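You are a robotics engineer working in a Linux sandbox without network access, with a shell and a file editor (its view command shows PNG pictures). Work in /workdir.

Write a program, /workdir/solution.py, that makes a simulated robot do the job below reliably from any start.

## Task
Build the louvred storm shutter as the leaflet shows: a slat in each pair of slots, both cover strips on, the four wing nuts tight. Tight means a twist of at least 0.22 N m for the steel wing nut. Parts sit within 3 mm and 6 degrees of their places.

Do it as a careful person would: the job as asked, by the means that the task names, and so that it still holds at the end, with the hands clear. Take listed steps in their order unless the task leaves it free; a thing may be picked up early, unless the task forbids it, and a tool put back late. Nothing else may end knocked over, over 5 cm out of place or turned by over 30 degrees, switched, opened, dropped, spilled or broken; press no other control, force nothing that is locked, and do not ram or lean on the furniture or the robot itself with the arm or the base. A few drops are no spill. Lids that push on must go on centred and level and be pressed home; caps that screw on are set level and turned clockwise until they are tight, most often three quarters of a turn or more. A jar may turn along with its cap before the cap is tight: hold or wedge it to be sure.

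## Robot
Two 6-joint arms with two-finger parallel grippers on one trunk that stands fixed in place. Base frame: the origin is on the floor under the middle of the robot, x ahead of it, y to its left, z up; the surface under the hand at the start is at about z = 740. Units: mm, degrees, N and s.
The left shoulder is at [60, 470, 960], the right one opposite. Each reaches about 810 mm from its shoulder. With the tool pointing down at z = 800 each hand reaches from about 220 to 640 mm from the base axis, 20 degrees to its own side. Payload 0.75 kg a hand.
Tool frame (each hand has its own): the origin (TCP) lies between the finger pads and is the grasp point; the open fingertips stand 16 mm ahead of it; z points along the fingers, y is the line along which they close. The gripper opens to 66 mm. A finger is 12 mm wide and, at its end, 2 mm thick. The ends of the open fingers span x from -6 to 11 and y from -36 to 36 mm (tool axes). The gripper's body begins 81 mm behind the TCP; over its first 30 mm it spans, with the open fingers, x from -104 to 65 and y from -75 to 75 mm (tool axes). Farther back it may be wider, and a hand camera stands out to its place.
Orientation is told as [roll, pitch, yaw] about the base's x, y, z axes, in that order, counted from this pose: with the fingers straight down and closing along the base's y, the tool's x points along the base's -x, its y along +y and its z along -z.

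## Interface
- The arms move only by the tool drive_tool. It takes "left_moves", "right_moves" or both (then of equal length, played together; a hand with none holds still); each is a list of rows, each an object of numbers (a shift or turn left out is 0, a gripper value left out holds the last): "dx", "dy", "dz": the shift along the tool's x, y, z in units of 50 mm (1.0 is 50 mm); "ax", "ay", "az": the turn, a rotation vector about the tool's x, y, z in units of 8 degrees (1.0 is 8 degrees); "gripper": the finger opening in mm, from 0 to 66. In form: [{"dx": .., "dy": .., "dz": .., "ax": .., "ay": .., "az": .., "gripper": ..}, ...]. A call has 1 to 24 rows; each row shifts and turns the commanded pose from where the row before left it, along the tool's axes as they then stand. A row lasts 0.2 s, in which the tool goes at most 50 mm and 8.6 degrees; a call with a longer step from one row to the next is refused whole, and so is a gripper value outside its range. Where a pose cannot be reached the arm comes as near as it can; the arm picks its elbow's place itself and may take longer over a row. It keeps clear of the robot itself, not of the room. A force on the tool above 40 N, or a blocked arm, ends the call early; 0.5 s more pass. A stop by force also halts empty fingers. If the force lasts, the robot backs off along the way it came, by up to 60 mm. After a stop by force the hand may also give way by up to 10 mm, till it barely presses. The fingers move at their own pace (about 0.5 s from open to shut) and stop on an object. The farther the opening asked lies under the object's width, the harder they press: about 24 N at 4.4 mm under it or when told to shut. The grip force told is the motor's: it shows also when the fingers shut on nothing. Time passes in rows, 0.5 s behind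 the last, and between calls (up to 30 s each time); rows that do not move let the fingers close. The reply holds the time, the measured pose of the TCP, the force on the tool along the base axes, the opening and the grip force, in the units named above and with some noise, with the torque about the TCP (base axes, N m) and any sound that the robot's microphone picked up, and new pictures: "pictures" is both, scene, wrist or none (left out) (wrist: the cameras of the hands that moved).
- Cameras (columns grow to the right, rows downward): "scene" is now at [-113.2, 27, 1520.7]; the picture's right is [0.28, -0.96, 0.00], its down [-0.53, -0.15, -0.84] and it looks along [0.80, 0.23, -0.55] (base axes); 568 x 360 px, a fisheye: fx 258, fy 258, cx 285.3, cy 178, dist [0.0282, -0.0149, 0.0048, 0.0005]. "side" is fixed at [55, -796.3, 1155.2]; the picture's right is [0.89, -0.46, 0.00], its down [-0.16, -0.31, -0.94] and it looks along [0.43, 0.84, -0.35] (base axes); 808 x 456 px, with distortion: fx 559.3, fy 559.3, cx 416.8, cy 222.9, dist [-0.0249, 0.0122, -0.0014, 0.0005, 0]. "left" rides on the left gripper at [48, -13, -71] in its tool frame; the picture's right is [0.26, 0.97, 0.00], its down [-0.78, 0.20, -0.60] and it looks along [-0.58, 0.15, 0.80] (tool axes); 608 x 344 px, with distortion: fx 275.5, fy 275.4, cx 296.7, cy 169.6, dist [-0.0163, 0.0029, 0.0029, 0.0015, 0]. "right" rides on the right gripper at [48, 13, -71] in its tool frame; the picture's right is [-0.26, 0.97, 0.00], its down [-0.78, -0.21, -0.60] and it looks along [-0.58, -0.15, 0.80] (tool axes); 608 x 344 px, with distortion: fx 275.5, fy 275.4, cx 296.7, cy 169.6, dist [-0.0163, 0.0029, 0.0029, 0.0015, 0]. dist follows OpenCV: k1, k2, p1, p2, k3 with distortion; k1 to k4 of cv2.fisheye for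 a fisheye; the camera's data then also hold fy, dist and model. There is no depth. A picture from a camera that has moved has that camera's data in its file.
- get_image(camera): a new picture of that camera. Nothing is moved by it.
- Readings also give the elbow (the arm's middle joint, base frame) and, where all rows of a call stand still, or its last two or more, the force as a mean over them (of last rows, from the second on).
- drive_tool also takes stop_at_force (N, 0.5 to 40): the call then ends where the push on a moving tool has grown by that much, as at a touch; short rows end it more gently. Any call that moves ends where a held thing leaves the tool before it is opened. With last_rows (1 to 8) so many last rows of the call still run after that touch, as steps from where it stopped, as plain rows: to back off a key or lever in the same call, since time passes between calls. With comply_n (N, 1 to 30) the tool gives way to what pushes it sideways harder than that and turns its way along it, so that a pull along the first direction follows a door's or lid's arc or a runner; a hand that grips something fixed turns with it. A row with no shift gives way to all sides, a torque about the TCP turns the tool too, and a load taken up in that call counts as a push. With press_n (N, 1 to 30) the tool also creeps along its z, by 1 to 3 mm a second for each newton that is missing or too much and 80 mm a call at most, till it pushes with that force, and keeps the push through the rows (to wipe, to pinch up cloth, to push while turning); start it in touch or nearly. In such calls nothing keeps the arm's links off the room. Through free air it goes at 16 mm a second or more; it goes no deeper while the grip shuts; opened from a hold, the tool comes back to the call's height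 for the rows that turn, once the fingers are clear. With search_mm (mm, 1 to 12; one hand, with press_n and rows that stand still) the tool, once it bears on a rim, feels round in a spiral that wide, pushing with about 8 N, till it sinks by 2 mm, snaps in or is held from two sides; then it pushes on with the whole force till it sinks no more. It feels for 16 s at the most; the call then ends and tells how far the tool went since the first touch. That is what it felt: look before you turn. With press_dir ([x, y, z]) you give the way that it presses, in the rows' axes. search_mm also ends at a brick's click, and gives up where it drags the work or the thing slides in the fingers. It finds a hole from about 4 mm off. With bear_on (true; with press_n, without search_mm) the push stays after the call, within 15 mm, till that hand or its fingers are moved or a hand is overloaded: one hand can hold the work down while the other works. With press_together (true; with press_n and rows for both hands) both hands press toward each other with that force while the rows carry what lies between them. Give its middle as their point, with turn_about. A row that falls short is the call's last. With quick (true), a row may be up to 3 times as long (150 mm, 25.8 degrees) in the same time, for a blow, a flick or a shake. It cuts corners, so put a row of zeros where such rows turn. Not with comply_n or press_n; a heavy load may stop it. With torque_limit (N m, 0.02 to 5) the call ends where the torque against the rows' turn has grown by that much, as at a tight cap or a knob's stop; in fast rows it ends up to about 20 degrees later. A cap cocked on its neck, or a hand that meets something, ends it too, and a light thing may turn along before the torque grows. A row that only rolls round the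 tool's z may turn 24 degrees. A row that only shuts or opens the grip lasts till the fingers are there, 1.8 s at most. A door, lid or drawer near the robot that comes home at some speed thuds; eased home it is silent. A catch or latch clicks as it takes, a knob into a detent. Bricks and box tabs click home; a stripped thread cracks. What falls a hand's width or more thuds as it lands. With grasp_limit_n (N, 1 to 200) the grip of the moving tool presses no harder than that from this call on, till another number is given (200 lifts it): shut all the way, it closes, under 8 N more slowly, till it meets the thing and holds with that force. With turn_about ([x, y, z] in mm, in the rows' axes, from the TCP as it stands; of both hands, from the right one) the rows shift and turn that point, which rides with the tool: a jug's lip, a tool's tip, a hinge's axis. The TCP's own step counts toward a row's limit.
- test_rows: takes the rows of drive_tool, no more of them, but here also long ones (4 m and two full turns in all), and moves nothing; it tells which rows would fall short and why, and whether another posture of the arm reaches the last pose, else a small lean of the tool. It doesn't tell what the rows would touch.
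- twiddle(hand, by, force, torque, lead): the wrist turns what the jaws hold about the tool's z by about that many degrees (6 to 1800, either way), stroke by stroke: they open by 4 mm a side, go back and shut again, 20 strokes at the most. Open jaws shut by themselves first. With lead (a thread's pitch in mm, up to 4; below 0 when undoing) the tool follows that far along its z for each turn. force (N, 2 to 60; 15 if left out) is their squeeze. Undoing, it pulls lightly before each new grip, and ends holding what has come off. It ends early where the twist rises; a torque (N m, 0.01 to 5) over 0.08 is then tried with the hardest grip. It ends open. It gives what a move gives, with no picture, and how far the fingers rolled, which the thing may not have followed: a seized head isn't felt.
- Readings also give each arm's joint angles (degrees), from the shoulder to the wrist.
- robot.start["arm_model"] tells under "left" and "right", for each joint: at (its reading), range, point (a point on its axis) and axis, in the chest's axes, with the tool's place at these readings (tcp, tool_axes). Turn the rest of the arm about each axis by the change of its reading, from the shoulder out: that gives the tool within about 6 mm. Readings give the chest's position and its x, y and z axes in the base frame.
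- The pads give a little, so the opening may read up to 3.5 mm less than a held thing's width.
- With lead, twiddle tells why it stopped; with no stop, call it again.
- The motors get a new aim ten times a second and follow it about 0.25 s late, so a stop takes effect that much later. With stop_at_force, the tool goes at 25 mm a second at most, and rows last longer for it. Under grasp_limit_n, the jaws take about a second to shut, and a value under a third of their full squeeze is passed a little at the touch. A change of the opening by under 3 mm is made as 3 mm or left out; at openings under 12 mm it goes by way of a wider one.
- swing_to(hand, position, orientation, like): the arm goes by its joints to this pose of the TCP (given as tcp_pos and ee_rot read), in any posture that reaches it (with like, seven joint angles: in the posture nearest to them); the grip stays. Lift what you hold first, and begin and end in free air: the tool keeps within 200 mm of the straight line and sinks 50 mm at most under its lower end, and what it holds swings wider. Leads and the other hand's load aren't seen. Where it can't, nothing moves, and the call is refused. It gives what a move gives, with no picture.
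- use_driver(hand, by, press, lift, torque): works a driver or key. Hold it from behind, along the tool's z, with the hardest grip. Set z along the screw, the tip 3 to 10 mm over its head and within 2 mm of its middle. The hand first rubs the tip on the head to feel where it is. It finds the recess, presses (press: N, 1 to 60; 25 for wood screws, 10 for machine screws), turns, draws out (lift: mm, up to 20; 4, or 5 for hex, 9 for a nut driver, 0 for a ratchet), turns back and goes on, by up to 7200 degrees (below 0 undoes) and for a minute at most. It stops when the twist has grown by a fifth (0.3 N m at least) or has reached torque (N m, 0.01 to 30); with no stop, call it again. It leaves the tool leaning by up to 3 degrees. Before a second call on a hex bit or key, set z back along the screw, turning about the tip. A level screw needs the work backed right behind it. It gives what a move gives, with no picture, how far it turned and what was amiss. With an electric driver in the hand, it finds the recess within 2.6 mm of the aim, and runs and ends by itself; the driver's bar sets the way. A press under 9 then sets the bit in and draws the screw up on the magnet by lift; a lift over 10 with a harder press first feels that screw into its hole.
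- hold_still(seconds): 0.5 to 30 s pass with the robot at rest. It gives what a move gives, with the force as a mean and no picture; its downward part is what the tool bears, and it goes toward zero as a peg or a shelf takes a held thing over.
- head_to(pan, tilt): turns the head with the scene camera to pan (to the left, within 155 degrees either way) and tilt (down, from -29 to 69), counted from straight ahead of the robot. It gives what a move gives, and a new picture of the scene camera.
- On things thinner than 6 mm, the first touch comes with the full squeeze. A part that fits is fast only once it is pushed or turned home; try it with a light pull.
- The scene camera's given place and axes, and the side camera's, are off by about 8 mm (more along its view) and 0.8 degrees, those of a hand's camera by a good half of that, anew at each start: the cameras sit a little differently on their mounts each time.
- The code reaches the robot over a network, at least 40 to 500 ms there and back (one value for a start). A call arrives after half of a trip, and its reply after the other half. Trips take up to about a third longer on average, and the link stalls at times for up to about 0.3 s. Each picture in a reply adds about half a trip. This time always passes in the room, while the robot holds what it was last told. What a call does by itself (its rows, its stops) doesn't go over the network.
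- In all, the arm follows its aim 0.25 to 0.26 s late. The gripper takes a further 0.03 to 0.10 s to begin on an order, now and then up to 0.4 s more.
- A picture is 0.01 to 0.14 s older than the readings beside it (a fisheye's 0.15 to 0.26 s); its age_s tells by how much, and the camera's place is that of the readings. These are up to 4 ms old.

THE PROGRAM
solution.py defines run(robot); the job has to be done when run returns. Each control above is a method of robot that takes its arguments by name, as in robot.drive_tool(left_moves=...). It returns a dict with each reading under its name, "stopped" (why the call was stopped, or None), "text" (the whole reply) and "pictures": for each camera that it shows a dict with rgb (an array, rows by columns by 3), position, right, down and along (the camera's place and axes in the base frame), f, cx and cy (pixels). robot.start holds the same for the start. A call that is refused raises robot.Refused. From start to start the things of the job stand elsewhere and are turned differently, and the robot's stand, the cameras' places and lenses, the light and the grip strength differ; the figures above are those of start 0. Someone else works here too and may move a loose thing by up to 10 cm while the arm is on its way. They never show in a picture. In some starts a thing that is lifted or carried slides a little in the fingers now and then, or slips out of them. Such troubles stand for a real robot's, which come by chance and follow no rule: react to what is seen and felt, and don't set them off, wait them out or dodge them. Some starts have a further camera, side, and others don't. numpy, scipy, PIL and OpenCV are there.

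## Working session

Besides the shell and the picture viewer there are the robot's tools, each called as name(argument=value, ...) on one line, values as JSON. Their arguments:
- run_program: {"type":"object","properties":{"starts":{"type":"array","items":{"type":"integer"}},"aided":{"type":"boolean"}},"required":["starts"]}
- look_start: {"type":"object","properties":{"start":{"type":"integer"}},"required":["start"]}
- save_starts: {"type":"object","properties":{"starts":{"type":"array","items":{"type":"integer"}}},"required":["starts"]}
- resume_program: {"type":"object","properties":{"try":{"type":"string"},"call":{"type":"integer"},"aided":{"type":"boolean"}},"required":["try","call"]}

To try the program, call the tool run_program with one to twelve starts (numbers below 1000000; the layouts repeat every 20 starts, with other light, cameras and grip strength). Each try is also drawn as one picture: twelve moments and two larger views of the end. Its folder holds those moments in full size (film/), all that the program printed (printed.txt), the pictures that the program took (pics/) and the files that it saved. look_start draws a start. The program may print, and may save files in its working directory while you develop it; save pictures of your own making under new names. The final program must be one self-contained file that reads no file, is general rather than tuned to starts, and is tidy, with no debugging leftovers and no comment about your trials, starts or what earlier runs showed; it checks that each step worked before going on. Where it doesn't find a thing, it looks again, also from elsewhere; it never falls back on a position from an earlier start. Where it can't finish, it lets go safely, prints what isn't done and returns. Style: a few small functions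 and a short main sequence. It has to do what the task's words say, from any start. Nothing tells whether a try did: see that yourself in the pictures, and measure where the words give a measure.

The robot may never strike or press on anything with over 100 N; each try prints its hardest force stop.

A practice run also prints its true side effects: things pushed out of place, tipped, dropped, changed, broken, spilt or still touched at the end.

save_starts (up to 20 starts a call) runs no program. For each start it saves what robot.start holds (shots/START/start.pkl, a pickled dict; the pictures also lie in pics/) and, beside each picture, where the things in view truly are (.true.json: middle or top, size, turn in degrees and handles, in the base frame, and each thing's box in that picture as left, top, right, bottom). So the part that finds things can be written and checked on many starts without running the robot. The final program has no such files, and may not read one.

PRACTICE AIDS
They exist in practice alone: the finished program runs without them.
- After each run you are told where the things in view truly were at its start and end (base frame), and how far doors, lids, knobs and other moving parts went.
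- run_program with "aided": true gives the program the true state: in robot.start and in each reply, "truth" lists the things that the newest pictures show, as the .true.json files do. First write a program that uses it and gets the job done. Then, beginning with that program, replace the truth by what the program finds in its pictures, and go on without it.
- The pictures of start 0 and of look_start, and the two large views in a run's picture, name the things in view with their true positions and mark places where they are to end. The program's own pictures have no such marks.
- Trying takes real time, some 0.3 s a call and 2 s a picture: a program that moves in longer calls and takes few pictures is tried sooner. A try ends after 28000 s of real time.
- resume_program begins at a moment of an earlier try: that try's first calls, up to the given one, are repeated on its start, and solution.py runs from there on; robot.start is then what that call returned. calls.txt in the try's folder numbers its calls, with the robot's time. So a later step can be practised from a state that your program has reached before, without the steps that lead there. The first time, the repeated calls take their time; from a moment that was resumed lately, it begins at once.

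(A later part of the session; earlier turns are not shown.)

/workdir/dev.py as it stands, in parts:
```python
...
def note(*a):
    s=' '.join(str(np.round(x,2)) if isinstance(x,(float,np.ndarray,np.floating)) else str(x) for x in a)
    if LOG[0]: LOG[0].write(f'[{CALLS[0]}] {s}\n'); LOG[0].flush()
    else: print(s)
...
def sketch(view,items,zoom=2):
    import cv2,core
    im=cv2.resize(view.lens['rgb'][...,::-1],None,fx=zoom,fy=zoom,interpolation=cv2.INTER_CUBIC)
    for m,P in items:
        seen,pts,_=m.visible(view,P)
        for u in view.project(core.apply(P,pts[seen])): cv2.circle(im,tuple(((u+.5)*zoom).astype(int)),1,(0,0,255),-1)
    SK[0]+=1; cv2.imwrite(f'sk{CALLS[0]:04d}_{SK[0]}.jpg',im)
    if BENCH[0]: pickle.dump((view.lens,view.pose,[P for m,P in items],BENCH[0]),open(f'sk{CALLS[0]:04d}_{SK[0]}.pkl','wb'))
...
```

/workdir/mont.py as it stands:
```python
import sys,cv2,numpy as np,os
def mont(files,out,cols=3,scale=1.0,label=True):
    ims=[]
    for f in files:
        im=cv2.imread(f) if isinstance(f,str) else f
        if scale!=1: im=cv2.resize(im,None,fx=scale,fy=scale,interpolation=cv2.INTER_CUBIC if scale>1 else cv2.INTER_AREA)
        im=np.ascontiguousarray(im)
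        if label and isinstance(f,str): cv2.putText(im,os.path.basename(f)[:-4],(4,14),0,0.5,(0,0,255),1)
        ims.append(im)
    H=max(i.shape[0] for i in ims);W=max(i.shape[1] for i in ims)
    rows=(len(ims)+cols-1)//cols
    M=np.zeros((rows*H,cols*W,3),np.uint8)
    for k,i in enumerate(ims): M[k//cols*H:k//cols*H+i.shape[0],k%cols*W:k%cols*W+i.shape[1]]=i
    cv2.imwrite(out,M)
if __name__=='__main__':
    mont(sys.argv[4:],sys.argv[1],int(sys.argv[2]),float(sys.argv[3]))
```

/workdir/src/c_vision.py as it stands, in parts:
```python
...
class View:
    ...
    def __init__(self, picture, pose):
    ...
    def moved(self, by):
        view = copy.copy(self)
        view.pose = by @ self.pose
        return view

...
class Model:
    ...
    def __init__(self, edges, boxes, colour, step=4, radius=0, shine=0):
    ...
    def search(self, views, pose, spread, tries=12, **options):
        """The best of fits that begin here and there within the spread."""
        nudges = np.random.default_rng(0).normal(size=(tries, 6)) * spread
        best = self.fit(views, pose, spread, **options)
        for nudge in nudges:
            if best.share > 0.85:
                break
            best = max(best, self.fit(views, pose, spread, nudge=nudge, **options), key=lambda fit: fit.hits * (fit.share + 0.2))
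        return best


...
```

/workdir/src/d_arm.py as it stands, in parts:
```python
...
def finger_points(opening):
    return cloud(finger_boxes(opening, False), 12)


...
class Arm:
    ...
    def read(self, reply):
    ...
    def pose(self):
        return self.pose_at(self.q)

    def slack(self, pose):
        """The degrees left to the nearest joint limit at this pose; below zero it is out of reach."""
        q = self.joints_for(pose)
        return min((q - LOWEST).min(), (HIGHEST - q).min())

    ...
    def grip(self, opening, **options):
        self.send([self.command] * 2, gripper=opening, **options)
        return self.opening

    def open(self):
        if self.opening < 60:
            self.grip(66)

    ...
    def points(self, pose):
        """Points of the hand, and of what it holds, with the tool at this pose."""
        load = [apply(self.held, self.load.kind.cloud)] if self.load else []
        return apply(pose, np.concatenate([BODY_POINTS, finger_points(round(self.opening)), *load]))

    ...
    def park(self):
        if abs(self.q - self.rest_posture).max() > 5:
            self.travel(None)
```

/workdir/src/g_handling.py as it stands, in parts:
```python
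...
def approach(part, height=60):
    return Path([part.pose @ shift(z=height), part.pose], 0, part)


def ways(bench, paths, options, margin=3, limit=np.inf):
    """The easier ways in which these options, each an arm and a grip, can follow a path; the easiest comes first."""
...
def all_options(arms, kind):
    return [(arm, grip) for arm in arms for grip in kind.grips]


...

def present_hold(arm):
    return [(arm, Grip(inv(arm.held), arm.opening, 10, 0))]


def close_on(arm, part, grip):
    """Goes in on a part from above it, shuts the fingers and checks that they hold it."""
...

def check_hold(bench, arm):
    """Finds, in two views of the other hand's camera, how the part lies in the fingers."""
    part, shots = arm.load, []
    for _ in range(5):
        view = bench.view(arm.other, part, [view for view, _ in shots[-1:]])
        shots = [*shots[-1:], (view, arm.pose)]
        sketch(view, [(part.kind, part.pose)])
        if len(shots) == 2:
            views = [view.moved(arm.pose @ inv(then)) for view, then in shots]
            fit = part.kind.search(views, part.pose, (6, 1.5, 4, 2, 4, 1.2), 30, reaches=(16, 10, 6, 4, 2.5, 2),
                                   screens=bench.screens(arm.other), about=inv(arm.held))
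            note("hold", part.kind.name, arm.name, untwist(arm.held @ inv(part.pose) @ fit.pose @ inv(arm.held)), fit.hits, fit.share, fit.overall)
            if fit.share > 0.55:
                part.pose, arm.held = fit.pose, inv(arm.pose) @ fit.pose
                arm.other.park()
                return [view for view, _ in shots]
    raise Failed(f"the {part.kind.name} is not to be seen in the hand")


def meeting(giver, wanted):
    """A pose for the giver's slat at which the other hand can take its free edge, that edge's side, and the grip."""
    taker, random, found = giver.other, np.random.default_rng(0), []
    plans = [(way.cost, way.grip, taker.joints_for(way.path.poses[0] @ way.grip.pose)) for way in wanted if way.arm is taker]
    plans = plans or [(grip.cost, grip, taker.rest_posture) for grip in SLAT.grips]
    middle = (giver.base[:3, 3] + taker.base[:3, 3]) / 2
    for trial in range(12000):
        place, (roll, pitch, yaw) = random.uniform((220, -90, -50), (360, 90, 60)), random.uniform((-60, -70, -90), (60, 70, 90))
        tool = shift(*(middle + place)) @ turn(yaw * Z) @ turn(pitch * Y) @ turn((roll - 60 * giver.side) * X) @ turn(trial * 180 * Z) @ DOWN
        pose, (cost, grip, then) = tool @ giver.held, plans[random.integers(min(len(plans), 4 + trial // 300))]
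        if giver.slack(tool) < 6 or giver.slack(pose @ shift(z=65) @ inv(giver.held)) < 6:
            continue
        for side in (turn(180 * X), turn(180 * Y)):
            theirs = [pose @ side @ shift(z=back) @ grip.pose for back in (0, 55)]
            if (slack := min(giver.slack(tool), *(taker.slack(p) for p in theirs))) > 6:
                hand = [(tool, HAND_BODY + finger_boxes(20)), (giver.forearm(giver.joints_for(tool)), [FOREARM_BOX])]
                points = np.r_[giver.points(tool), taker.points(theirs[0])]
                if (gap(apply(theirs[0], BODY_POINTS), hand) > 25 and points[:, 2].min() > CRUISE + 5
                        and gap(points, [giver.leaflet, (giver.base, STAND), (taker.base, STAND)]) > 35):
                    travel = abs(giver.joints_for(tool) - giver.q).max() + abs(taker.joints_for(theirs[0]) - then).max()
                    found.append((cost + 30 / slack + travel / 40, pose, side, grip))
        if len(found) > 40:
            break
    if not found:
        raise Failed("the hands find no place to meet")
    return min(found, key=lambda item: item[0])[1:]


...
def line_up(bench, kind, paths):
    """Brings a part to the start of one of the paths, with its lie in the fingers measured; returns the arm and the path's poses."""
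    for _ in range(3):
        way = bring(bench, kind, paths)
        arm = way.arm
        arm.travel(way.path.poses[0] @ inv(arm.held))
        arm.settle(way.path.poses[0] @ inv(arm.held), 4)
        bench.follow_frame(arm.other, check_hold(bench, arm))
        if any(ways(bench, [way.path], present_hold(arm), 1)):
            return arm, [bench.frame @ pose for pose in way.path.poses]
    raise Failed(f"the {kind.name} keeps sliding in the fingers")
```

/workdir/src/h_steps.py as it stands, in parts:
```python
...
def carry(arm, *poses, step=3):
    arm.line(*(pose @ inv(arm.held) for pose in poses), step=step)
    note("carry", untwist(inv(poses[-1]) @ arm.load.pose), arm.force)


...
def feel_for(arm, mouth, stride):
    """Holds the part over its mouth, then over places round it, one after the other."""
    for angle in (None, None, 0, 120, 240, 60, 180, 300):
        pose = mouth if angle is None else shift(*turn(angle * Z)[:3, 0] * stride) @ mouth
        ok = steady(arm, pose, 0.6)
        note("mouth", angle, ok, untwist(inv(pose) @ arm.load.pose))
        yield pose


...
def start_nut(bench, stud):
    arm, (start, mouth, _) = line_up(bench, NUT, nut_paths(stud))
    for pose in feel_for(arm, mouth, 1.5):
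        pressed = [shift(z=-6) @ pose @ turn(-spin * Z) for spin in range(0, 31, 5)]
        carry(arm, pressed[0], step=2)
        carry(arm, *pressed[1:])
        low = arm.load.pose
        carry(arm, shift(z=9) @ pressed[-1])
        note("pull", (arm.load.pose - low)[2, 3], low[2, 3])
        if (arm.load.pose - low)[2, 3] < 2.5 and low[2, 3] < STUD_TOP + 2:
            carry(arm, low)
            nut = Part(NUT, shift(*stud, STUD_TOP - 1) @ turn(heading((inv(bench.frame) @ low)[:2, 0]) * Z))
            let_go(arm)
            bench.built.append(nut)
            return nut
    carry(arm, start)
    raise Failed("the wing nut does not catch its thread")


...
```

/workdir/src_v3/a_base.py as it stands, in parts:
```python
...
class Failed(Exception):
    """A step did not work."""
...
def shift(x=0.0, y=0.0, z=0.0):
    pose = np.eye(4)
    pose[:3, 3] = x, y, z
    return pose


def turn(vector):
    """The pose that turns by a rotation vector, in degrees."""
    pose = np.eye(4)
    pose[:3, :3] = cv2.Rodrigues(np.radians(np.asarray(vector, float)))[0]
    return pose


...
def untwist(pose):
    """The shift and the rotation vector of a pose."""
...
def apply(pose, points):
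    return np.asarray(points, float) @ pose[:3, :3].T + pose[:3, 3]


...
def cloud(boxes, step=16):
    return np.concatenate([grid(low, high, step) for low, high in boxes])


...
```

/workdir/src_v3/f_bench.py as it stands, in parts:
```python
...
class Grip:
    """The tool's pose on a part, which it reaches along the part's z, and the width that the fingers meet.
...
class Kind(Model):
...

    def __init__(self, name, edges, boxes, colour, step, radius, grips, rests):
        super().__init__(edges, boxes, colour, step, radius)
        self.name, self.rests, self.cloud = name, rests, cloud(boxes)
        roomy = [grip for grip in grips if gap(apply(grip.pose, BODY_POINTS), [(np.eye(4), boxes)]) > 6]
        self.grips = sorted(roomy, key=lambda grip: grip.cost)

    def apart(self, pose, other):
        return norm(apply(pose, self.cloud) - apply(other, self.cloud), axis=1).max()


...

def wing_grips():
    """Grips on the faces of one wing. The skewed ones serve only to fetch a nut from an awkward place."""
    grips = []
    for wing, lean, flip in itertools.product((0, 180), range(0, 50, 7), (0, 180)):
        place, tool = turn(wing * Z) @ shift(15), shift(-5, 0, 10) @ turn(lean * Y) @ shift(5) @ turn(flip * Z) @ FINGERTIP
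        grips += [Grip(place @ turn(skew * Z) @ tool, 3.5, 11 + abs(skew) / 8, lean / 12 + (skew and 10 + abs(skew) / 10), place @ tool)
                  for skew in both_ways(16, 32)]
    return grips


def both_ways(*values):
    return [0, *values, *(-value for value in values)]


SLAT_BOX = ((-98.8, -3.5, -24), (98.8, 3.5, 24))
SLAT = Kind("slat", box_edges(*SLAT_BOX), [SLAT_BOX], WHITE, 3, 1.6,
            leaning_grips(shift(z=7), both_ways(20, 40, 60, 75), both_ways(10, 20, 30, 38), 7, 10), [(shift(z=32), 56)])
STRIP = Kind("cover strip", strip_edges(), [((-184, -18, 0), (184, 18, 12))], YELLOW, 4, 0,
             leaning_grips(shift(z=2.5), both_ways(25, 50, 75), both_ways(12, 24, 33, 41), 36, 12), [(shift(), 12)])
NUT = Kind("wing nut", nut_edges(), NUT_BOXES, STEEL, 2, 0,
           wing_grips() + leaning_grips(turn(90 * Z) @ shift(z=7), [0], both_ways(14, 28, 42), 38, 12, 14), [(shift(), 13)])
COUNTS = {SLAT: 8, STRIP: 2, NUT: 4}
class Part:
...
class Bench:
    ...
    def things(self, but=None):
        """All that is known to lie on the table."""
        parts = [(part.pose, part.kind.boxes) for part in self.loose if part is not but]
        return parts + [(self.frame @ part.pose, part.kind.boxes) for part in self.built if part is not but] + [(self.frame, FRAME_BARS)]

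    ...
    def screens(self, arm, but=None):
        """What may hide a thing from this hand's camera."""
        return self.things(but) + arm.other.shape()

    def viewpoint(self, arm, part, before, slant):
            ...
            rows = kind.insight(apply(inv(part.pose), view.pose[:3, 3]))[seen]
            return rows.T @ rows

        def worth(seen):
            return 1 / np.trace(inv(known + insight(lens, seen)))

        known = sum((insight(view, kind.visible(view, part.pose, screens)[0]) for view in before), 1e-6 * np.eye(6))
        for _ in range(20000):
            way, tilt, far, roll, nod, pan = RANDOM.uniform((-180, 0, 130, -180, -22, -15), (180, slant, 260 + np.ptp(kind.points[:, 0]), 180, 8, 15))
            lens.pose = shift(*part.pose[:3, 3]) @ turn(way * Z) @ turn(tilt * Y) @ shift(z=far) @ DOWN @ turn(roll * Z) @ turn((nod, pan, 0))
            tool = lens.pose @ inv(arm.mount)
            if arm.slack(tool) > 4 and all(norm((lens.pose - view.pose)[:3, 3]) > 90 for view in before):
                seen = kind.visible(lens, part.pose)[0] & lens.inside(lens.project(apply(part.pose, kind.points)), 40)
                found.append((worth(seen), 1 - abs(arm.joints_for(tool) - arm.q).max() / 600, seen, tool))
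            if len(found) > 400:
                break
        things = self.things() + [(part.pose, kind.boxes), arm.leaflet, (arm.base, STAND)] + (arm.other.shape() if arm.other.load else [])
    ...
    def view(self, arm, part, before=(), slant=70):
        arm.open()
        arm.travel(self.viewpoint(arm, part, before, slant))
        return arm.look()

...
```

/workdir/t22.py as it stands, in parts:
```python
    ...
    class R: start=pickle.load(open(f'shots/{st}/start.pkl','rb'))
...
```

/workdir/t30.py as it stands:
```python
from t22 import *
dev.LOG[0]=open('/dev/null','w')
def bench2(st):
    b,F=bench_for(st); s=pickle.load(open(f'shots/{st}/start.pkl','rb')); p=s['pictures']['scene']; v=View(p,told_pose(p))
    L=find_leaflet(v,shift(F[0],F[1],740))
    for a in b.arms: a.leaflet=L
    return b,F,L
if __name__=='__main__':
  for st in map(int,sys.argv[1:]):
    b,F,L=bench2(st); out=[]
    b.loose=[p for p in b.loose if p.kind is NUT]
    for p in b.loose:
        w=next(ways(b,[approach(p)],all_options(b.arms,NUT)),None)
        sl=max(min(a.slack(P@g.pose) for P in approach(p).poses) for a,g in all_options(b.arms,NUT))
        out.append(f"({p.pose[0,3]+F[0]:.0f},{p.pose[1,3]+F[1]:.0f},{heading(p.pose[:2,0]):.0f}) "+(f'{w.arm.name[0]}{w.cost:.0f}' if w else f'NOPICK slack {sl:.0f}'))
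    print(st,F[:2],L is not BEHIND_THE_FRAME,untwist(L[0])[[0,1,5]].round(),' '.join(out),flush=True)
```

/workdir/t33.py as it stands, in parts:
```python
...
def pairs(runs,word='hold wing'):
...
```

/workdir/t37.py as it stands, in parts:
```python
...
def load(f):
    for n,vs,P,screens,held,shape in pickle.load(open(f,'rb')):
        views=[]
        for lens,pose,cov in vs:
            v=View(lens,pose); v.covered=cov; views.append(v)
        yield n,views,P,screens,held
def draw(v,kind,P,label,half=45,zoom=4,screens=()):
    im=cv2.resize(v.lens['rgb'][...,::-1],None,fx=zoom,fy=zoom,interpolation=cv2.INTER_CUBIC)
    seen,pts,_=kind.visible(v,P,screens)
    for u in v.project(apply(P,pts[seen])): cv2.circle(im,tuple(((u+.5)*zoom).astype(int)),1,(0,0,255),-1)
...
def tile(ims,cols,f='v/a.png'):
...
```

View /workdir/v/a.png

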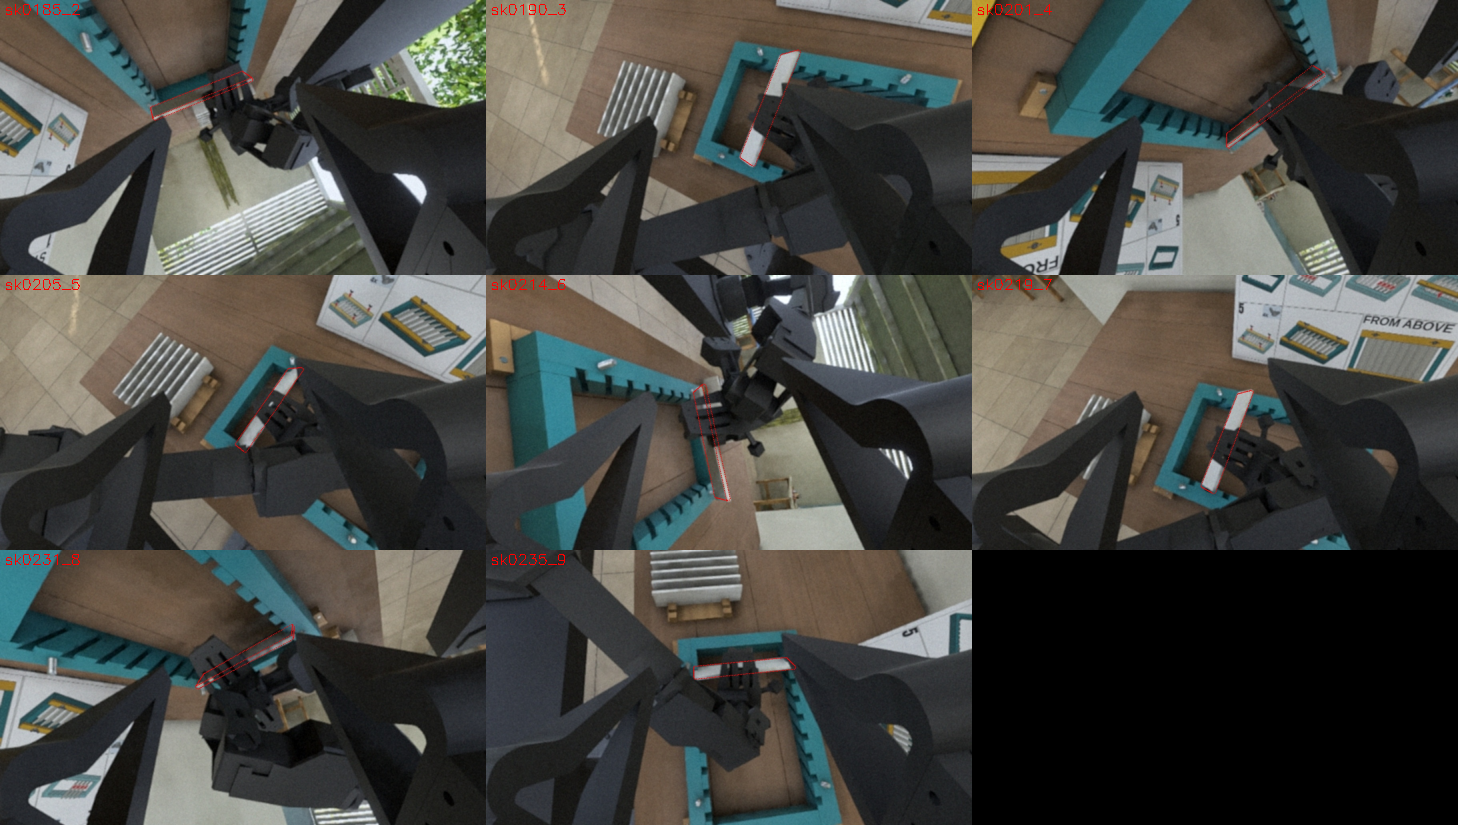

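```bash
cd /workdir && export OMP_NUM_THREADS=1 OPENBLAS_NUM_THREADS=1 && grep -n "hold\|in \|FAILED\|carry" runs/024_start9/log.txt | head -32 | cut -c1-150; cat > t40.py <<'EOF'
from t33 import *
from t37 import draw,tile
ims=[]
for n,views,P,b,arm in itertools.islice(pairs(['runs/024_start9'],'hold slat'),0,8):
    o=dict(screens=b.screens(arm.other),about=inv(arm.held)@shift(3.5,0,10))
    near=SLAT.fit(views,P,(2,1.5,2,1.5,1.5,1.2),(6,4,2.5,2),**o)
    fit=SLAT.search(views,P,(6,1.5,6,2,4,1.2),30,reaches=(16,10,6,4,2.5,2),**o)
    print(n,*[(untwist(arm.held@inv(P)@f.pose@inv(arm.held)),int(f.hits),round(float(f.share),2),round(float(f.overall),2)) for f in (near,fit)])
    ims+=[draw(v,SLAT,fit.pose,n,90,2,o['screens']) for v in views]
tile(ims,4)
EOF
python t40.py
```

```text
15:[190] hold slat left [-1.69 -0.48  0.46  0.7  -0.28 -0.05] 134 0.82 0.91
18:[195] carry [-2.    0.19  4.68  0.2   0.38 -0.02] [ 3.5 -3.9  1.8]
19:[196] carry [-3.08 -1.33 -0.66 -0.1  -0.07  0.25] [-4.   3.6  1.7]
20:[197] carry [-1.52 -0.25  1.16 -0.15  0.12  0.13] [ 2.8 -2.8 -0.1]
21:[205] hold slat left [ 0.35 -1.67 -5.05 -0.34 -5.39  1.32] 50 0.68 0.74
22:[205] in [ 1.24 -2.47  6.74  0.35 -5.33 -1.18]
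23:[206] carry [-1.9   0.8  -0.95  0.49 -0.1   0.1 ] [ 1.7 -2.2 -1.8]
24:[206] FAILED fit_slat 126 the slat does not enter its slots
25:[219] hold slat left [ 0.65  1.8   4.2   0.68  2.55 -1.24] 166 0.61 0.82
28:[225] carry [-0.57 -0.21  4.99  0.29  0.63  0.01] [ 2.4 -4.2  3. ]
29:[226] carry [-2.82 -1.69 -1.32 -0.29  0.12  0.4 ] [-0.7  3.7  1.1]
30:[227] carry [-1.55 -0.57 -0.56 -0.2   0.02 -0.06] [ 2.1 -2.5 -0.3]
31:[235] hold slat left [-1.84  0.11 -1.17 -0.45 -2.59  0.04] 45 0.77 0.94
32:[235] in [ 1.71 -0.96 -0.27  0.51 -2.72 -0.18]
39:[267] hold slat left [-0.87 -0.37 -0.5   0.21  0.24 -0.04] 159 0.79 0.86
42:[271] carry [-1.32 -0.85  2.4   0.05  0.49  0.07] [ 2.4 -4.5  0.4]
43:[272] carry [-2.96 -1.69 -0.18  0.03 -0.01  0.33] [-1.3  2.4  0.8]
44:[273] carry [-1.09 -0.17 -1.45 -0.18 -0.06  0.27] [ 1.9 -3.6 -1.2]
45:[280] hold slat left [ 1.27  0.06  0.04 -0.21 -2.68  0.52] 79 0.71 0.81
46:[280] in [-1.63 -0.96 -0.26 -0.04 -2.68 -0.28]
54:[310] hold slat left [-0.25  0.45  0.79 -0.46  0.12 -0.31] 331 0.72 0.89
57:[331] hold slat right [-1.15  0.54 -0.69  0.25  0.14  0.01] 296 0.85 0.87
60:[341] carry [-0.18 -0.05  0.01 -0.24  0.21  0.26] [-2.4 -2.8  0.7]
61:[342] carry [-1.3   3.47  0.93  0.39  0.35 -0.18] [-2.4 -3.6  4.5]
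62:[343] carry [ 7.52  3.3   8.28  0.4  -0.16 -0.55] [-10.8 -18.   11.8]
63:[344] carry [ 0.95 -2.09 -2.01 -0.1   0.23 -0.57] [ 3.8  3.5 -0.8]
64:[344] FAILED fit_slat 54 the slat does not enter its slots
65:[357] hold slat right [-1.81 -0.5  -9.35 -0.15 -4.53 -0.18] 273 1.0 1.0
68:[364] carry [ 0.52 -0.46 -0.21 -0.13  0.15  0.4 ] [-2.5 -3.5  1.5]
69:[365] carry [-2.59  1.08 -1.97  0.13  0.38  0.59] [ 0. -1.  0.]
70:[366] carry [-0.08 -0.54 -1.86 -0.42  0.2   0.3 ] [-3.4 -3.9  0.7]
71:[373] hold slat right [ 0.11 -1.03  0.32 -0.69  0.16 -0.02] 180 0.97 0.99
t9sk0190_3 (array([-1.59, -0.5 ,  0.67,  0.4 , -0.33, -0.07]), 161, 0.79, 0.88) (array([-1.65, -0.49,  0.7 ,  0.39, -0.32, -0.08]), 161, 0.8, 0.88)
t9sk0205_5 (array([ 0.23,  0.04, -0.36, -0.67, -1.92,  0.12]), 80, 0.33, 0.87) (array([-6.69, -0.13, -1.88, -0.81, -2.55, -0.09]), 88, 0.48, 0.77)
t9sk0219_7 (array([ 0.74,  1.74,  4.03,  0.61,  2.37, -1.2 ]), 181, 0.59, 0.82) (array([ 0.64,  1.78,  4.44,  0.35,  2.6 , -1.32]), 186, 0.61, 0.83)
t9sk0235_9 (array([-1.39, -0.14, -0.66, -0.55, -1.96,  0.02]), 69, 0.85, 0.93) (array([-2.03,  0.08, -1.06, -0.43, -2.74, -0.07]), 66, 0.67, 0.93)
t9sk0267_13 (array([-0.88, -0.36, -0.43,  0.13,  0.25, -0.07]), 169, 0.77, 0.85) (array([-0.89, -0.36, -0.46,  0.16,  0.26, -0.06]), 171, 0.79, 0.86)
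t9sk0280_15 (array([ 0.78,  0.36,  0.65,  0.21, -2.28,  0.49]), 135, 0.7, 0.87) (array([ 0.04, -0.93,  3.2 , -1.18, -0.65,  0.94]), 130, 0.72, 0.84)
t9sk0310_19 (array([-0.3 ,  0.46,  0.76, -0.26,  0.13, -0.3 ]), 337, 0.7, 0.89) (array([-0.27,  0.46,  0.77, -0.35,  0.12, -0.31]), 337, 0.72, 0.89)
t9sk0331_21 (array([-1.14,  0.52, -0.68,  0.2 ,  0.13,  0.01]), 310, 0.85, 0.87) (array([-1.14,  0.54, -0.69,  0.22,  0.13,  0.01]), 312, 0.86, 0.88)
```

View /workdir/v/a.png

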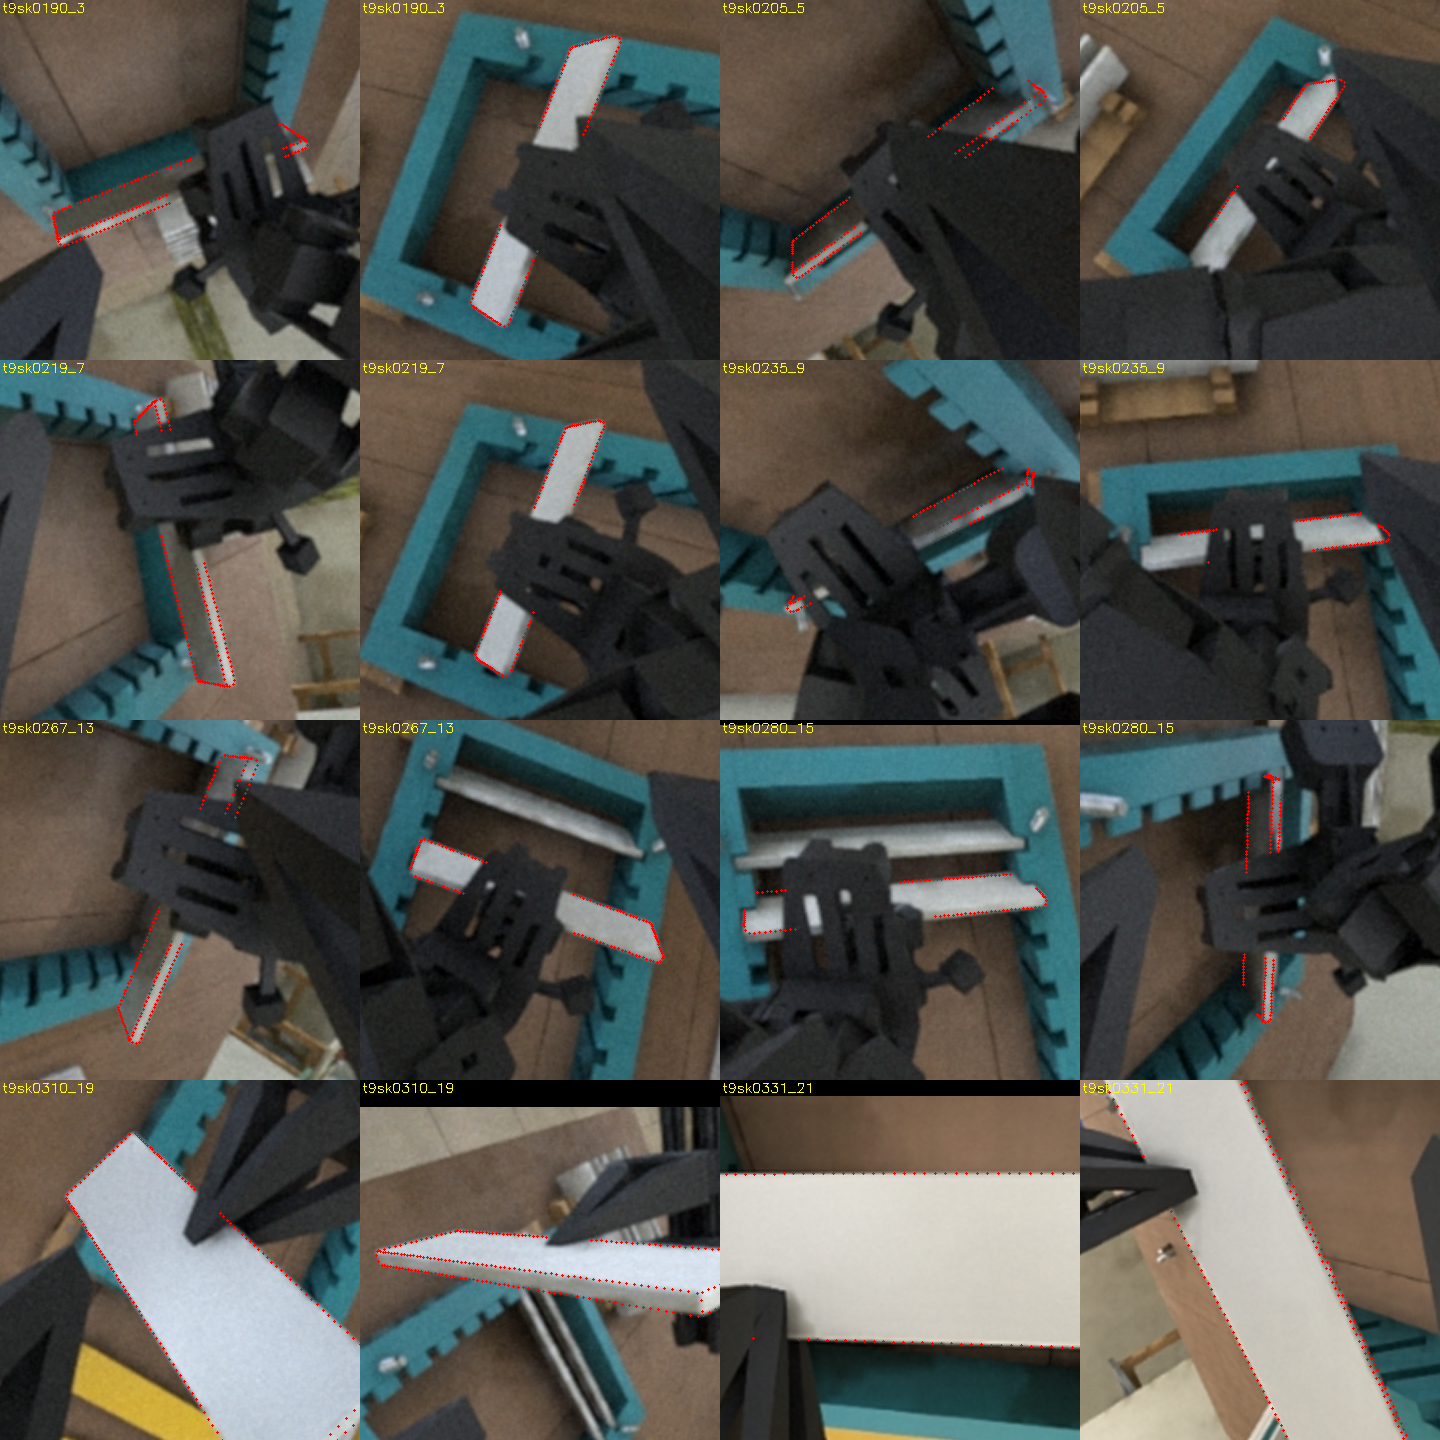

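```bash
cd /workdir && export OMP_NUM_THREADS=1 OPENBLAS_NUM_THREADS=1 && python - <<'EOF'
def sub(f,a,b):
    s=open(f).read(); assert s.count(a)==1,(f,a); open(f,'w').write(s.replace(a,b))
sub('src/c_vision.py','if best.share > 0.85:','if best.share > 0.88:')
sub('src/f_bench.py','''    def __init__(self, name, edges, boxes, colour, step, radius, grips, rests):
        super().__init__(edges, boxes, colour, step, radius)
        self.name, self.rests, self.cloud = name, rests, cloud(boxes)
''','''    def __init__(self, name, edges, boxes, colour, grips, rests, **looks):
        super().__init__(edges, boxes, colour, **looks)
        self.name, self.rests, self.cloud, self.length = name, rests, cloud(boxes), np.ptp(self.points[:, 0])
''')
sub('src/f_bench.py','''WHITE, 3, 1.6,
''','''WHITE,
''')
sub('src/f_bench.py','[(shift(z=32), 56)])','[(shift(z=32), 56)], step=3, radius=1.6)')
sub('src/f_bench.py','YELLOW, 4, 0,','YELLOW,')
sub('src/f_bench.py','STEEL, 2, 0,','STEEL,')
sub('src/f_bench.py','[(shift(), 13)])','[(shift(), 13)], step=2, shine=0.6)')
sub('src/f_bench.py','260 + np.ptp(kind.points[:, 0])','260 + kind.length')
sub('src/f_bench.py','''        place, tool = turn(wing * Z) @ shift(15), shift(-5, 0, 10) @ turn(lean * Y) @ shift(5) @ turn(flip * Z) @ FINGERTIP
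''','''        inner_corner = shift(-3, 0, 3) @ shift(*np.sin(np.radians(lean)) * np.array([-3, 0, 10]))
        place, tool = turn(wing * Z) @ shift(15), inner_corner @ turn(lean * Y) @ shift(5) @ turn(flip * Z) @ FINGERTIP
''')
s=open('src/g_handling.py').read()
i,j=s.index('def check_hold'),s.index('def meeting')
s=s[:i]+'''def check_hold(bench, arm):
    """Finds, in views of the other hand's camera, how the part lies in the fingers. If it has slid, one more view must agree."""
    part, kind, before, shots = arm.load, arm.load.kind, arm.held, []
    for _ in range(7):
        shots.append((bench.view(arm.other, part, [view for view, _ in shots[-2:]]), arm.pose))
        sketch(shots[-1][0], [(kind, part.pose)])
        views = [view.moved(arm.pose @ inv(then)) for view, then in shots[-3:]]
        if len(views) > 1:
            pads = dict(screens=bench.screens(arm.other), about=inv(before) @ shift(3.5, 0, 8))
            near = kind.fit(views, part.pose, (2.5, 1.5, 2.5, 1.5, 1.2, 1.2), (8, 5, 3, 2.5, 2), **pads)
            far = kind.search(views, arm.pose @ before, (5, 1.2, 7, 2, 3 + 700 / kind.length, 1.2), 80, reaches=(12, 7, 4, 2.5, 2), **pads)
            fit = near if near.share > 0.55 and near.hits > 0.9 * far.hits else far
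            note("hold", kind.name, arm.name, fit is near, untwist(before @ inv(arm.pose @ before) @ fit.pose @ inv(before)), fit.hits, fit.share, fit.overall, "other", near.hits, near.share, far.hits, far.share)
            if fit.share > 0.55:
                part.pose, arm.held = fit.pose, inv(arm.pose) @ fit.pose
                if fit is near:
                    arm.other.park()
                    return [view for view, _ in shots[-3:]]
    raise Failed(f"the {kind.name} is not to be seen in the hand")


'''+s[j:]
s=s.replace('''def present_hold(arm):
    return [(arm, Grip(inv(arm.held), arm.opening, 10, 0))]
''','''def present_hold(arm):
    """The grip that the arm has; a nut that has slid far in it is held too loosely to be built in."""
    loose = arm.load.kind is NUT and min(NUT.apart(arm.held, inv(grip.hold)) for grip in NUT.grips) > 7
    return [(arm, Grip(inv(arm.held), arm.opening, 10, 100 * loose))]
''')
s=s.replace("present_hold(arm), 1)):","present_hold(arm), 1, 100)):")
open('src/g_handling.py','w').write(s)
sub('src/h_steps.py','''        carry(arm, shift(z=9) @ pressed[-1])
        note("pull", (arm.load.pose - low)[2, 3], low[2, 3])
        if (arm.load.pose - low)[2, 3] < 2.5 and low[2, 3] < STUD_TOP + 2:
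''','''        carry(arm, shift(z=7) @ low)
        note("pull", (arm.load.pose - low)[2, 3], low[2, 3])
        if (arm.load.pose - low)[2, 3] < 2.5 and low[2, 3] < STUD_TOP + 2:
''')
sub('src/h_steps.py','''        yield pose
''','''        if arm.load.kind.apart(arm.load.pose, pose) < 5:
            yield pose
''')
EOF
python t29.py 0 2 6 13 2>&1 | cut -c1-250
```

```text
Traceback (most recent call last):
  File "/workdir/t29.py", line 26, in <module>
    try: a,lean=fork_way(b,shift(*stud,STUD_TOP)); s+=f'({a.name[0]}{lean})'
                ^^^^^^^^
NameError: name 'fork_way' is not defined
```

```bash
cd /workdir && export OMP_NUM_THREADS=1 OPENBLAS_NUM_THREADS=1 && sed -i '/fork_way/,+1d' t29.py && cat t29.py | tail -22; (python t29.py 0 2 4 6 8 10 12 14 16 18 > /tmp/a1.txt 2>&1 & python t29.py 1 3 5 7 9 11 13 15 17 19 > /tmp/a2.txt 2>&1; wait); cat /tmp/a1.txt /tmp/a2.txt | cut -c1-250
```

```text
    try: w=next(pickings(b,kind,good))
    except Failed: return 'NOPICK',None
    hold=[(w.arm,Grip(w.grip.hold,w.grip.width,10,0))]
    d=next(ways(b,paths,hold,1.5,good[0].cost+6),None)
    if d: return f'{w.arm.name[0]}{w.cost:.0f}={d.cost:.0f}',w.path.part
    r=next(ways(b,relays(b,kind,good),hold,1.5),None)
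    return f'{w.arm.name[0]}{w.cost:.0f}>'+('NORELAY' if r is None else f'{r.cost:.0f}>{good[0].arm.name[0]}{good[0].cost:.0f}'),w.path.part
if __name__=='__main__':
  for st in map(int,sys.argv[1:]):
    b,F,t=bench2(st); out=[]; t0=time.time()
    b.loose=[p for p in b.loose if p.kind is not SLAT]
    b.built=[Part(SLAT,shift(0, s, 23.3) @ turn(45 * X)) for s in SLOTS]
    for x in (108,-108):
        s,p=plan2(b,STRIP,strip_paths(x)); out.append(s)
        if p: b.loose.remove(p)
        b.built.append(Part(STRIP,shift(x, 0, FRAME_TOP) @ turn(90 * Z)))
    out.append('|')
    for stud in STUDS:
        s,p=plan2(b,NUT,nut_paths(stud))
        out.append(s)
        if p: b.loose.remove(p)
    print(st,F[:2],t is not None,' '.join(out),f'{time.time()-t0:.0f}s',flush=True)
0 [490.0, 100.0] True r4>5>l5 r3=2 | r1>1>l1 r3=3 r1>1>l0 r1=1 37s
2 [540.0, -50.0] True r8=19 r0=1 | r0>4>l4 r2=1 r2=2 r13=0 28s
4 [390.0, 50.0] True r5=2 r0=1 | r0>1>l0 r0=1 r3=2 r17=0 48s
6 [490.0, -100.0] True r4=3 r2=0 | r4=1 r1=1 r1=1 r21=0 21s
8 [440.0, -50.0] True r3=2 r1=0 | r4=2 r0=1 r2=1 r2=0 20s
10 [490.0, 50.0] True r3>7>l7 r1=2 | r0>2>l2 r2=1 r1>1>l0 r15=0 46s
12 [440.0, 0.0] True r5=2 r0=1 | r0>1>l1 r1=1 r2=1 r3=0 34s
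14 [490.0, 50.0] True r2>7>l7 r1=2 | r0>2>l2 r2=1 r0>1>l0 r19=0 48s
16 [390.0, -50.0] True r1=1 r0=0 | r4=2 r1=0 r2=1 r15=0 36s
18 [390.0, -50.0] True r1=1 r1=0 | r3=2 r1=0 r2=0 r16=0 34s
1 [440.0, 100.0] True r3>4>l2 r2=2 | r0>1>l0 r2=3 r1>1>l0 r15=0 56s
3 [440.0, 50.0] True r1>4>l4 r0=1 | r1>1>l1 r1=2 r3=2 r1=0 37s
5 [440.0, -50.0] True r2=2 r0=0 | r4=2 r1=1 r1=2 r2=0 21s
7 [440.0, -100.0] True r1=1 r0=0 | r4=1 r1=1 r1=1 r1=0 21s
9 [490.0, 100.0] True r4>5>l5 r3=2 | r1>1>l1 r3=3 r1>1>l0 r0=1 38s
11 [490.0, -50.0] True r7=2 r2=0 | r0>3>l3 r1=1 r1=3 NOPICK 27s
13 [440.0, -50.0] True r2=2 r0=0 | r4=2 r2=1 l2=0 NOPICK 30s
15 [390.0, -50.0] True r1=1 r0=0 | r3=2 r0=0 r1=1 r2=0 25s
17 [390.0, 100.0] True r1>2>l1 r1=2 | r1>1>l0 r1=3 r1>1>l0 r2=0 50s
19 [540.0, 50.0] True r3>7>l21 r4=1 | r0>4>l3 r3=1 r1>2>l0 r1=0 29s
```

```bash
cd /workdir && export OMP_NUM_THREADS=1 OPENBLAS_NUM_THREADS=1 && cat > t41.py <<'EOF'
from t30 import *
for st in map(int,sys.argv[1:]):
    b,F,L=bench2(st); b.loose=[p for p in b.loose if p.kind is NUT]
    b.built=[Part(SLAT,shift(0,s,23.3)@turn(45*X)) for s in SLOTS]+[Part(STRIP,shift(x,0,FRAME_TOP)@turn(90*Z)) for x in (108,-108)]
    print(st,F,untwist(L[0]).round())
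    for p in b.loose:
        n=len(list(ways(b,[approach(p)],all_options(b.arms,NUT))))
        print('  nut',untwist(p.pose)[[0,1,5]].round(),n)
        if n: continue
        rows=[]
        for arm,g in all_options(b.arms,NUT):
            sl=min(arm.slack(P@g.pose) for P in approach(p).poses)
            if sl>0:
                T=p.pose@g.pose; body=apply(T,BODY_POINTS); fin=apply(T,finger_points(round(g.opening)))
                rows.append((sl,g.cost,g.width,body[:,2].min(),fin[:,2].min(),gap(body,b.things(p)),gap(body,[L]),gap(fin,b.things(p)),gap(fin,[L]),gap(apply(shift(z=60)@T,BODY_POINTS),[L])))
        print('   slack cost width bodyz finz bodygap bodyleaf fingap finleaf upleaf'); print(np.array(sorted(rows,key=lambda r:-r[0]))[:25].round(1))
EOF
python t41.py 11 13
```

```text
11 [490.0, -50.0, 772.0] [185.   0.   0.   0.  25.   0.]
  nut [ -22. -528. -152.] 26
  nut [  33. -454.   73.] 28
  nut [-101. -386.   31.] 16
13 [440.0, -50.0, 772.0] [208. -40.   0.   0.   0.   3.]
  nut [ 151. -423.  139.] 20
  nut [-196.  -46.  -76.] 1
  nut [-189. -348.  -26.] 11
  nut [ 159. -113. -113.] 0
   slack cost width bodyz finz bodygap bodyleaf fingap finleaf upleaf
[[17.6  3.5  3.5 25.5  3.   0.9 22.7  0.  34.2 48.2]
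 [17.5  3.5  3.5 10.7  3.   1.4 23.1  0.  35.1 48.1]
 [17.5  2.9  3.5 29.2  3.   8.  22.1  0.  33.7 47.3]
 [17.3  2.9  3.5 37.2  3.   0.  22.2  0.  32.9 45.8]
 [17.2 15.   3.5 58.9  3.   5.6 31.   0.  35.4 56. ]
 [17.   4.1  3.5 13.4  3.   0.  22.7  0.  35.5 47.6]
 [16.9 13.4  3.5 64.9  3.  22.5 31.5  0.  33.2 54.8]
 [16.7 13.9  3.5 48.4  3.   0.3 34.3  0.  34.  57.7]
 [16.7  4.1  3.5 -8.   3.   1.  21.2  0.  36.3 47.9]
 [16.4  2.3  3.5 47.4  3.  15.8 21.6  0.  32.  43.9]
 [16.  13.4  3.5 58.9  3.   5.6 30.9  0.  31.5 51.3]
 [16.   2.3  3.5 48.4  3.   6.8 21.8  0.  31.4 42.3]
 [15.6 13.9  3.5 47.4  3.  15.8 35.2  0.  35.7 61. ]
 [14.3  1.8  3.5 64.9  3.  22.5 21.7  0.  30.  40.2]
 [13.5  1.8  3.5 58.9  3.   9.2 18.9  0.  29.2 38.5]
 [13.  12.8  3.5 81.5  3.  28.1 27.8  0.  29.9 48.2]
 [12.6 14.4  3.5 68.7  3.  13.4 16.6  0.  31.4 39.1]
 [12.  14.5  3.5 29.2  3.  11.   3.3  0.  25.8 27.8]
 [12.  14.5  3.5 37.2  3.   8.3  3.9  0.  25.7 30. ]
 [11.8 15.1  3.5 25.5  3.   5.2  3.1  0.  25.3 25.5]
 [11.7 12.8  3.5 68.7  3.  13.4 25.5  0.  27.9 44.5]
 [11.6 15.1  3.5 10.7  3.   9.5  4.   0.  25.2 24. ]
 [11.6 13.9  3.5 47.4  3.  15.8  3.8  0.  26.5 31.4]
 [11.3 13.9  3.5 48.4  3.   9.5  5.1  0.  26.6 31.4]
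 [11.1 15.5  3.5 48.4  3.   0.3 47.1  0.  38.2 72.4]]
```

View /workdir/shots/13/pics/000_scene.png

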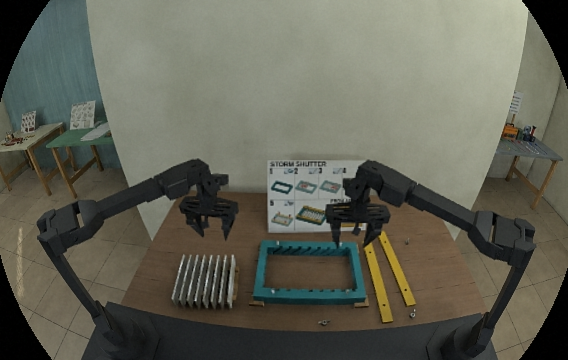

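```bash
cd /workdir && export OMP_NUM_THREADS=1 OPENBLAS_NUM_THREADS=1 && cat > t42.py <<'EOF'
from t30 import *
b,F,L=bench2(13); b.loose=[p for p in b.loose if p.kind is NUT]; p=b.loose[-1]
strips=[Part(STRIP,shift(x,0,FRAME_TOP)@turn(90*Z)) for x in (108,-108)]
for built in (strips,[]):
  b.built=built; rows=[]
  for wing,skew,lean,side,z in itertools.product((0,180),range(-48,49,8),range(-21,43,7),(-15,0,15),(3,11)):
    if lean<0 and z<10: continue
    tool=shift(-4,0,z+(10*np.sin(np.radians(lean)) if z<10 else 0))@turn(lean*Y)@turn(side*X)@shift(5)
    for flip in (0,180):
        T=p.pose@turn(wing*Z)@shift(15)@turn(skew*Z)@tool@turn(flip*Z)@FINGERTIP
        for arm in b.arms:
            sl=min(arm.slack(shift(z=h)@T) for h in (0,40))
            if sl>1.5:
                body=apply(T,BODY_POINTS); fin=apply(T,finger_points(round(12+abs(skew)/6)))
                low=fin[fin[:,2]<(55.3 if built else 43.3)]
                rows.append((low[:,0].min()-126,arm.side,wing,skew,lean,side,z,flip,sl,gap(body,b.things(p)+[L]),gap(fin,[L])))
  print('clear side wing skew lean sidelean z flip slack bodygap finleaf'); R=np.array(sorted(rows,key=lambda r:-r[0])); R=R[R[:,9]>5]; print(R[:10].round(1)); print(R[R[:,5]==0][:8].round(1))
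EOF
python t42.py
```

```text
clear side wing skew lean sidelean z flip slack bodygap finleaf
[[  4.4  -1.  180.  -24.  -21.   15.   11.    0.    6.3   5.1  13.8]
 [  3.8  -1.  180.  -32.  -14.   15.   11.  180.    4.3   9.1  15.6]
 [  3.2  -1.  180.  -40.  -14.   15.   11.  180.    1.6  11.8  18.3]
 [  3.   -1.  180.    0.  -21.    0.   11.    0.    8.5   5.2  19.5]
 [  1.4  -1.  180.  -16.  -14.    0.   11.    0.    4.9  11.   17.4]
 [  1.4  -1.  180.  -48.  -14.    0.   11.  180.    5.7  23.5  26.3]
 [  1.4  -1.  180.    0.  -21.    0.   11.  180.    9.6   8.   20.1]
 [  1.4  -1.  180.  -24.  -21.   15.   11.  180.    7.9   8.8  15.7]
 [  1.3  -1.  180.  -48.  -21.    0.   11.    0.   12.3  11.6  27.3]
 [  1.2  -1.  180.  -24.  -14.    0.   11.    0.    5.7   7.5  18.3]]
[[  3.   -1.  180.    0.  -21.    0.   11.    0.    8.5   5.2  19.5]
 [  1.4  -1.  180.  -16.  -14.    0.   11.    0.    4.9  11.   17.4]
 [  1.4  -1.  180.  -48.  -14.    0.   11.  180.    5.7  23.5  26.3]
 [  1.4  -1.  180.    0.  -21.    0.   11.  180.    9.6   8.   20.1]
 [  1.3  -1.  180.  -48.  -21.    0.   11.    0.   12.3  11.6  27.3]
 [  1.2  -1.  180.  -24.  -14.    0.   11.    0.    5.7   7.5  18.3]
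 [  0.7  -1.  180.   -8.  -14.    0.   11.  180.    5.8   8.8  18.4]
 [  0.6  -1.  180.   -8.  -21.    0.   11.    0.   10.2  11.3  19.9]]
clear side wing skew lean sidelean z flip slack bodygap finleaf
[[ 12.   -1.  180.  -24.  -21.   15.   11.    0.    6.3   5.1  13.8]
 [ 11.8  -1.  180.  -32.  -14.   15.   11.  180.    4.3   9.1  15.6]
 [ 11.6  -1.  180.  -48.  -21.   15.   11.    0.   13.3   6.3  22.2]
 [ 11.6  -1.  180.  -40.  -14.   15.   11.  180.    1.6  11.8  18.3]
 [ 11.3  -1.  180.    0.  -21.    0.   11.    0.    8.5   5.2  19.5]
 [ 11.3  -1.  180.  -32.  -21.   15.   11.    0.    9.3   5.1  16.1]
 [ 10.9  -1.  180.  -40.  -21.   15.   11.    0.   11.6   5.1  18.7]
 [ 10.9  -1.  180.  -48.  -14.    0.   11.  180.    5.7  23.5  26.3]
 [ 10.8  -1.  180.  -48.  -21.    0.   11.    0.   12.3  20.4  27.3]
 [ 10.2  -1.  180.    0.  -21.    0.   11.  180.    9.6   8.   20.1]]
[[ 11.3  -1.  180.    0.  -21.    0.   11.    0.    8.5   5.2  19.5]
 [ 10.9  -1.  180.  -48.  -14.    0.   11.  180.    5.7  23.5  26.3]
 [ 10.8  -1.  180.  -48.  -21.    0.   11.    0.   12.3  20.4  27.3]
 [ 10.2  -1.  180.    0.  -21.    0.   11.  180.    9.6   8.   20.1]
 [ 10.   -1.  180.  -16.  -14.    0.   11.    0.    4.9  11.   17.4]
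 [ 10.   -1.  180.  -24.  -14.    0.   11.    0.    5.7   7.5  18.3]
 [  9.6  -1.  180.   -8.  -14.    0.   11.  180.    5.8   8.8  18.4]
 [  9.6  -1.  180.   -8.  -21.    0.   11.    0.   10.2  11.3  19.9]]
```

```bash
cd /workdir && export OMP_NUM_THREADS=1 OPENBLAS_NUM_THREADS=1 && python - <<'EOF'
s=open('src/f_bench.py').read()
i,j=s.index('def wing_grips'),s.index('def both_ways')
s=s[:i]+'''def wing_grips():
    """Grips on the faces of one wing. Those that are skewed or lean over the barrel serve to fetch a nut from an awkward place."""
    grips = []
    for wing, lean, flip in itertools.product((0, 180), range(-35, 50, 7), (0, 180)):
        inner_corner = shift(-2.5, 0, 9) if lean < 0 else shift(-3 - lean / 21, 0, 3 + lean / 6.3)
        place, tool = turn(wing * Z) @ shift(15), inner_corner @ turn(lean * Y) @ shift(5) @ turn(flip * Z) @ FINGERTIP
        for skew in both_ways(16, 32):
            cost = abs(lean) / 12 + 12 * (lean < 0) + (skew and 10 + abs(skew) / 10)
            grips.append(Grip(place @ turn(skew * Z) @ tool, 3.5, 10 + abs(skew) / 7, cost, place @ tool))
    return grips


'''+s[j:]
open('src/f_bench.py','w').write(s)
EOF
(python t29.py 13 6 > /tmp/a1.txt 2>&1 & python t29.py 14 4 > /tmp/a2.txt 2>&1; wait); cat /tmp/a1.txt /tmp/a2.txt | cut -c1-250
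```

```text
13 [440.0, -50.0] True r2=2 r0=0 | r4=2 r2=1 l2=0 r28=0 33s
6 [490.0, -100.0] True r4=3 r2=0 | r4=1 r1=1 r1=1 r21=0 25s
14 [490.0, 50.0] True r2>7>l7 r1=2 | r0>2>l2 r2=1 r0>1>l0 r19=0 51s
4 [390.0, 50.0] True r5=2 r0=1 | r0>1>l0 r0=1 r3=2 r17=0 51s
```

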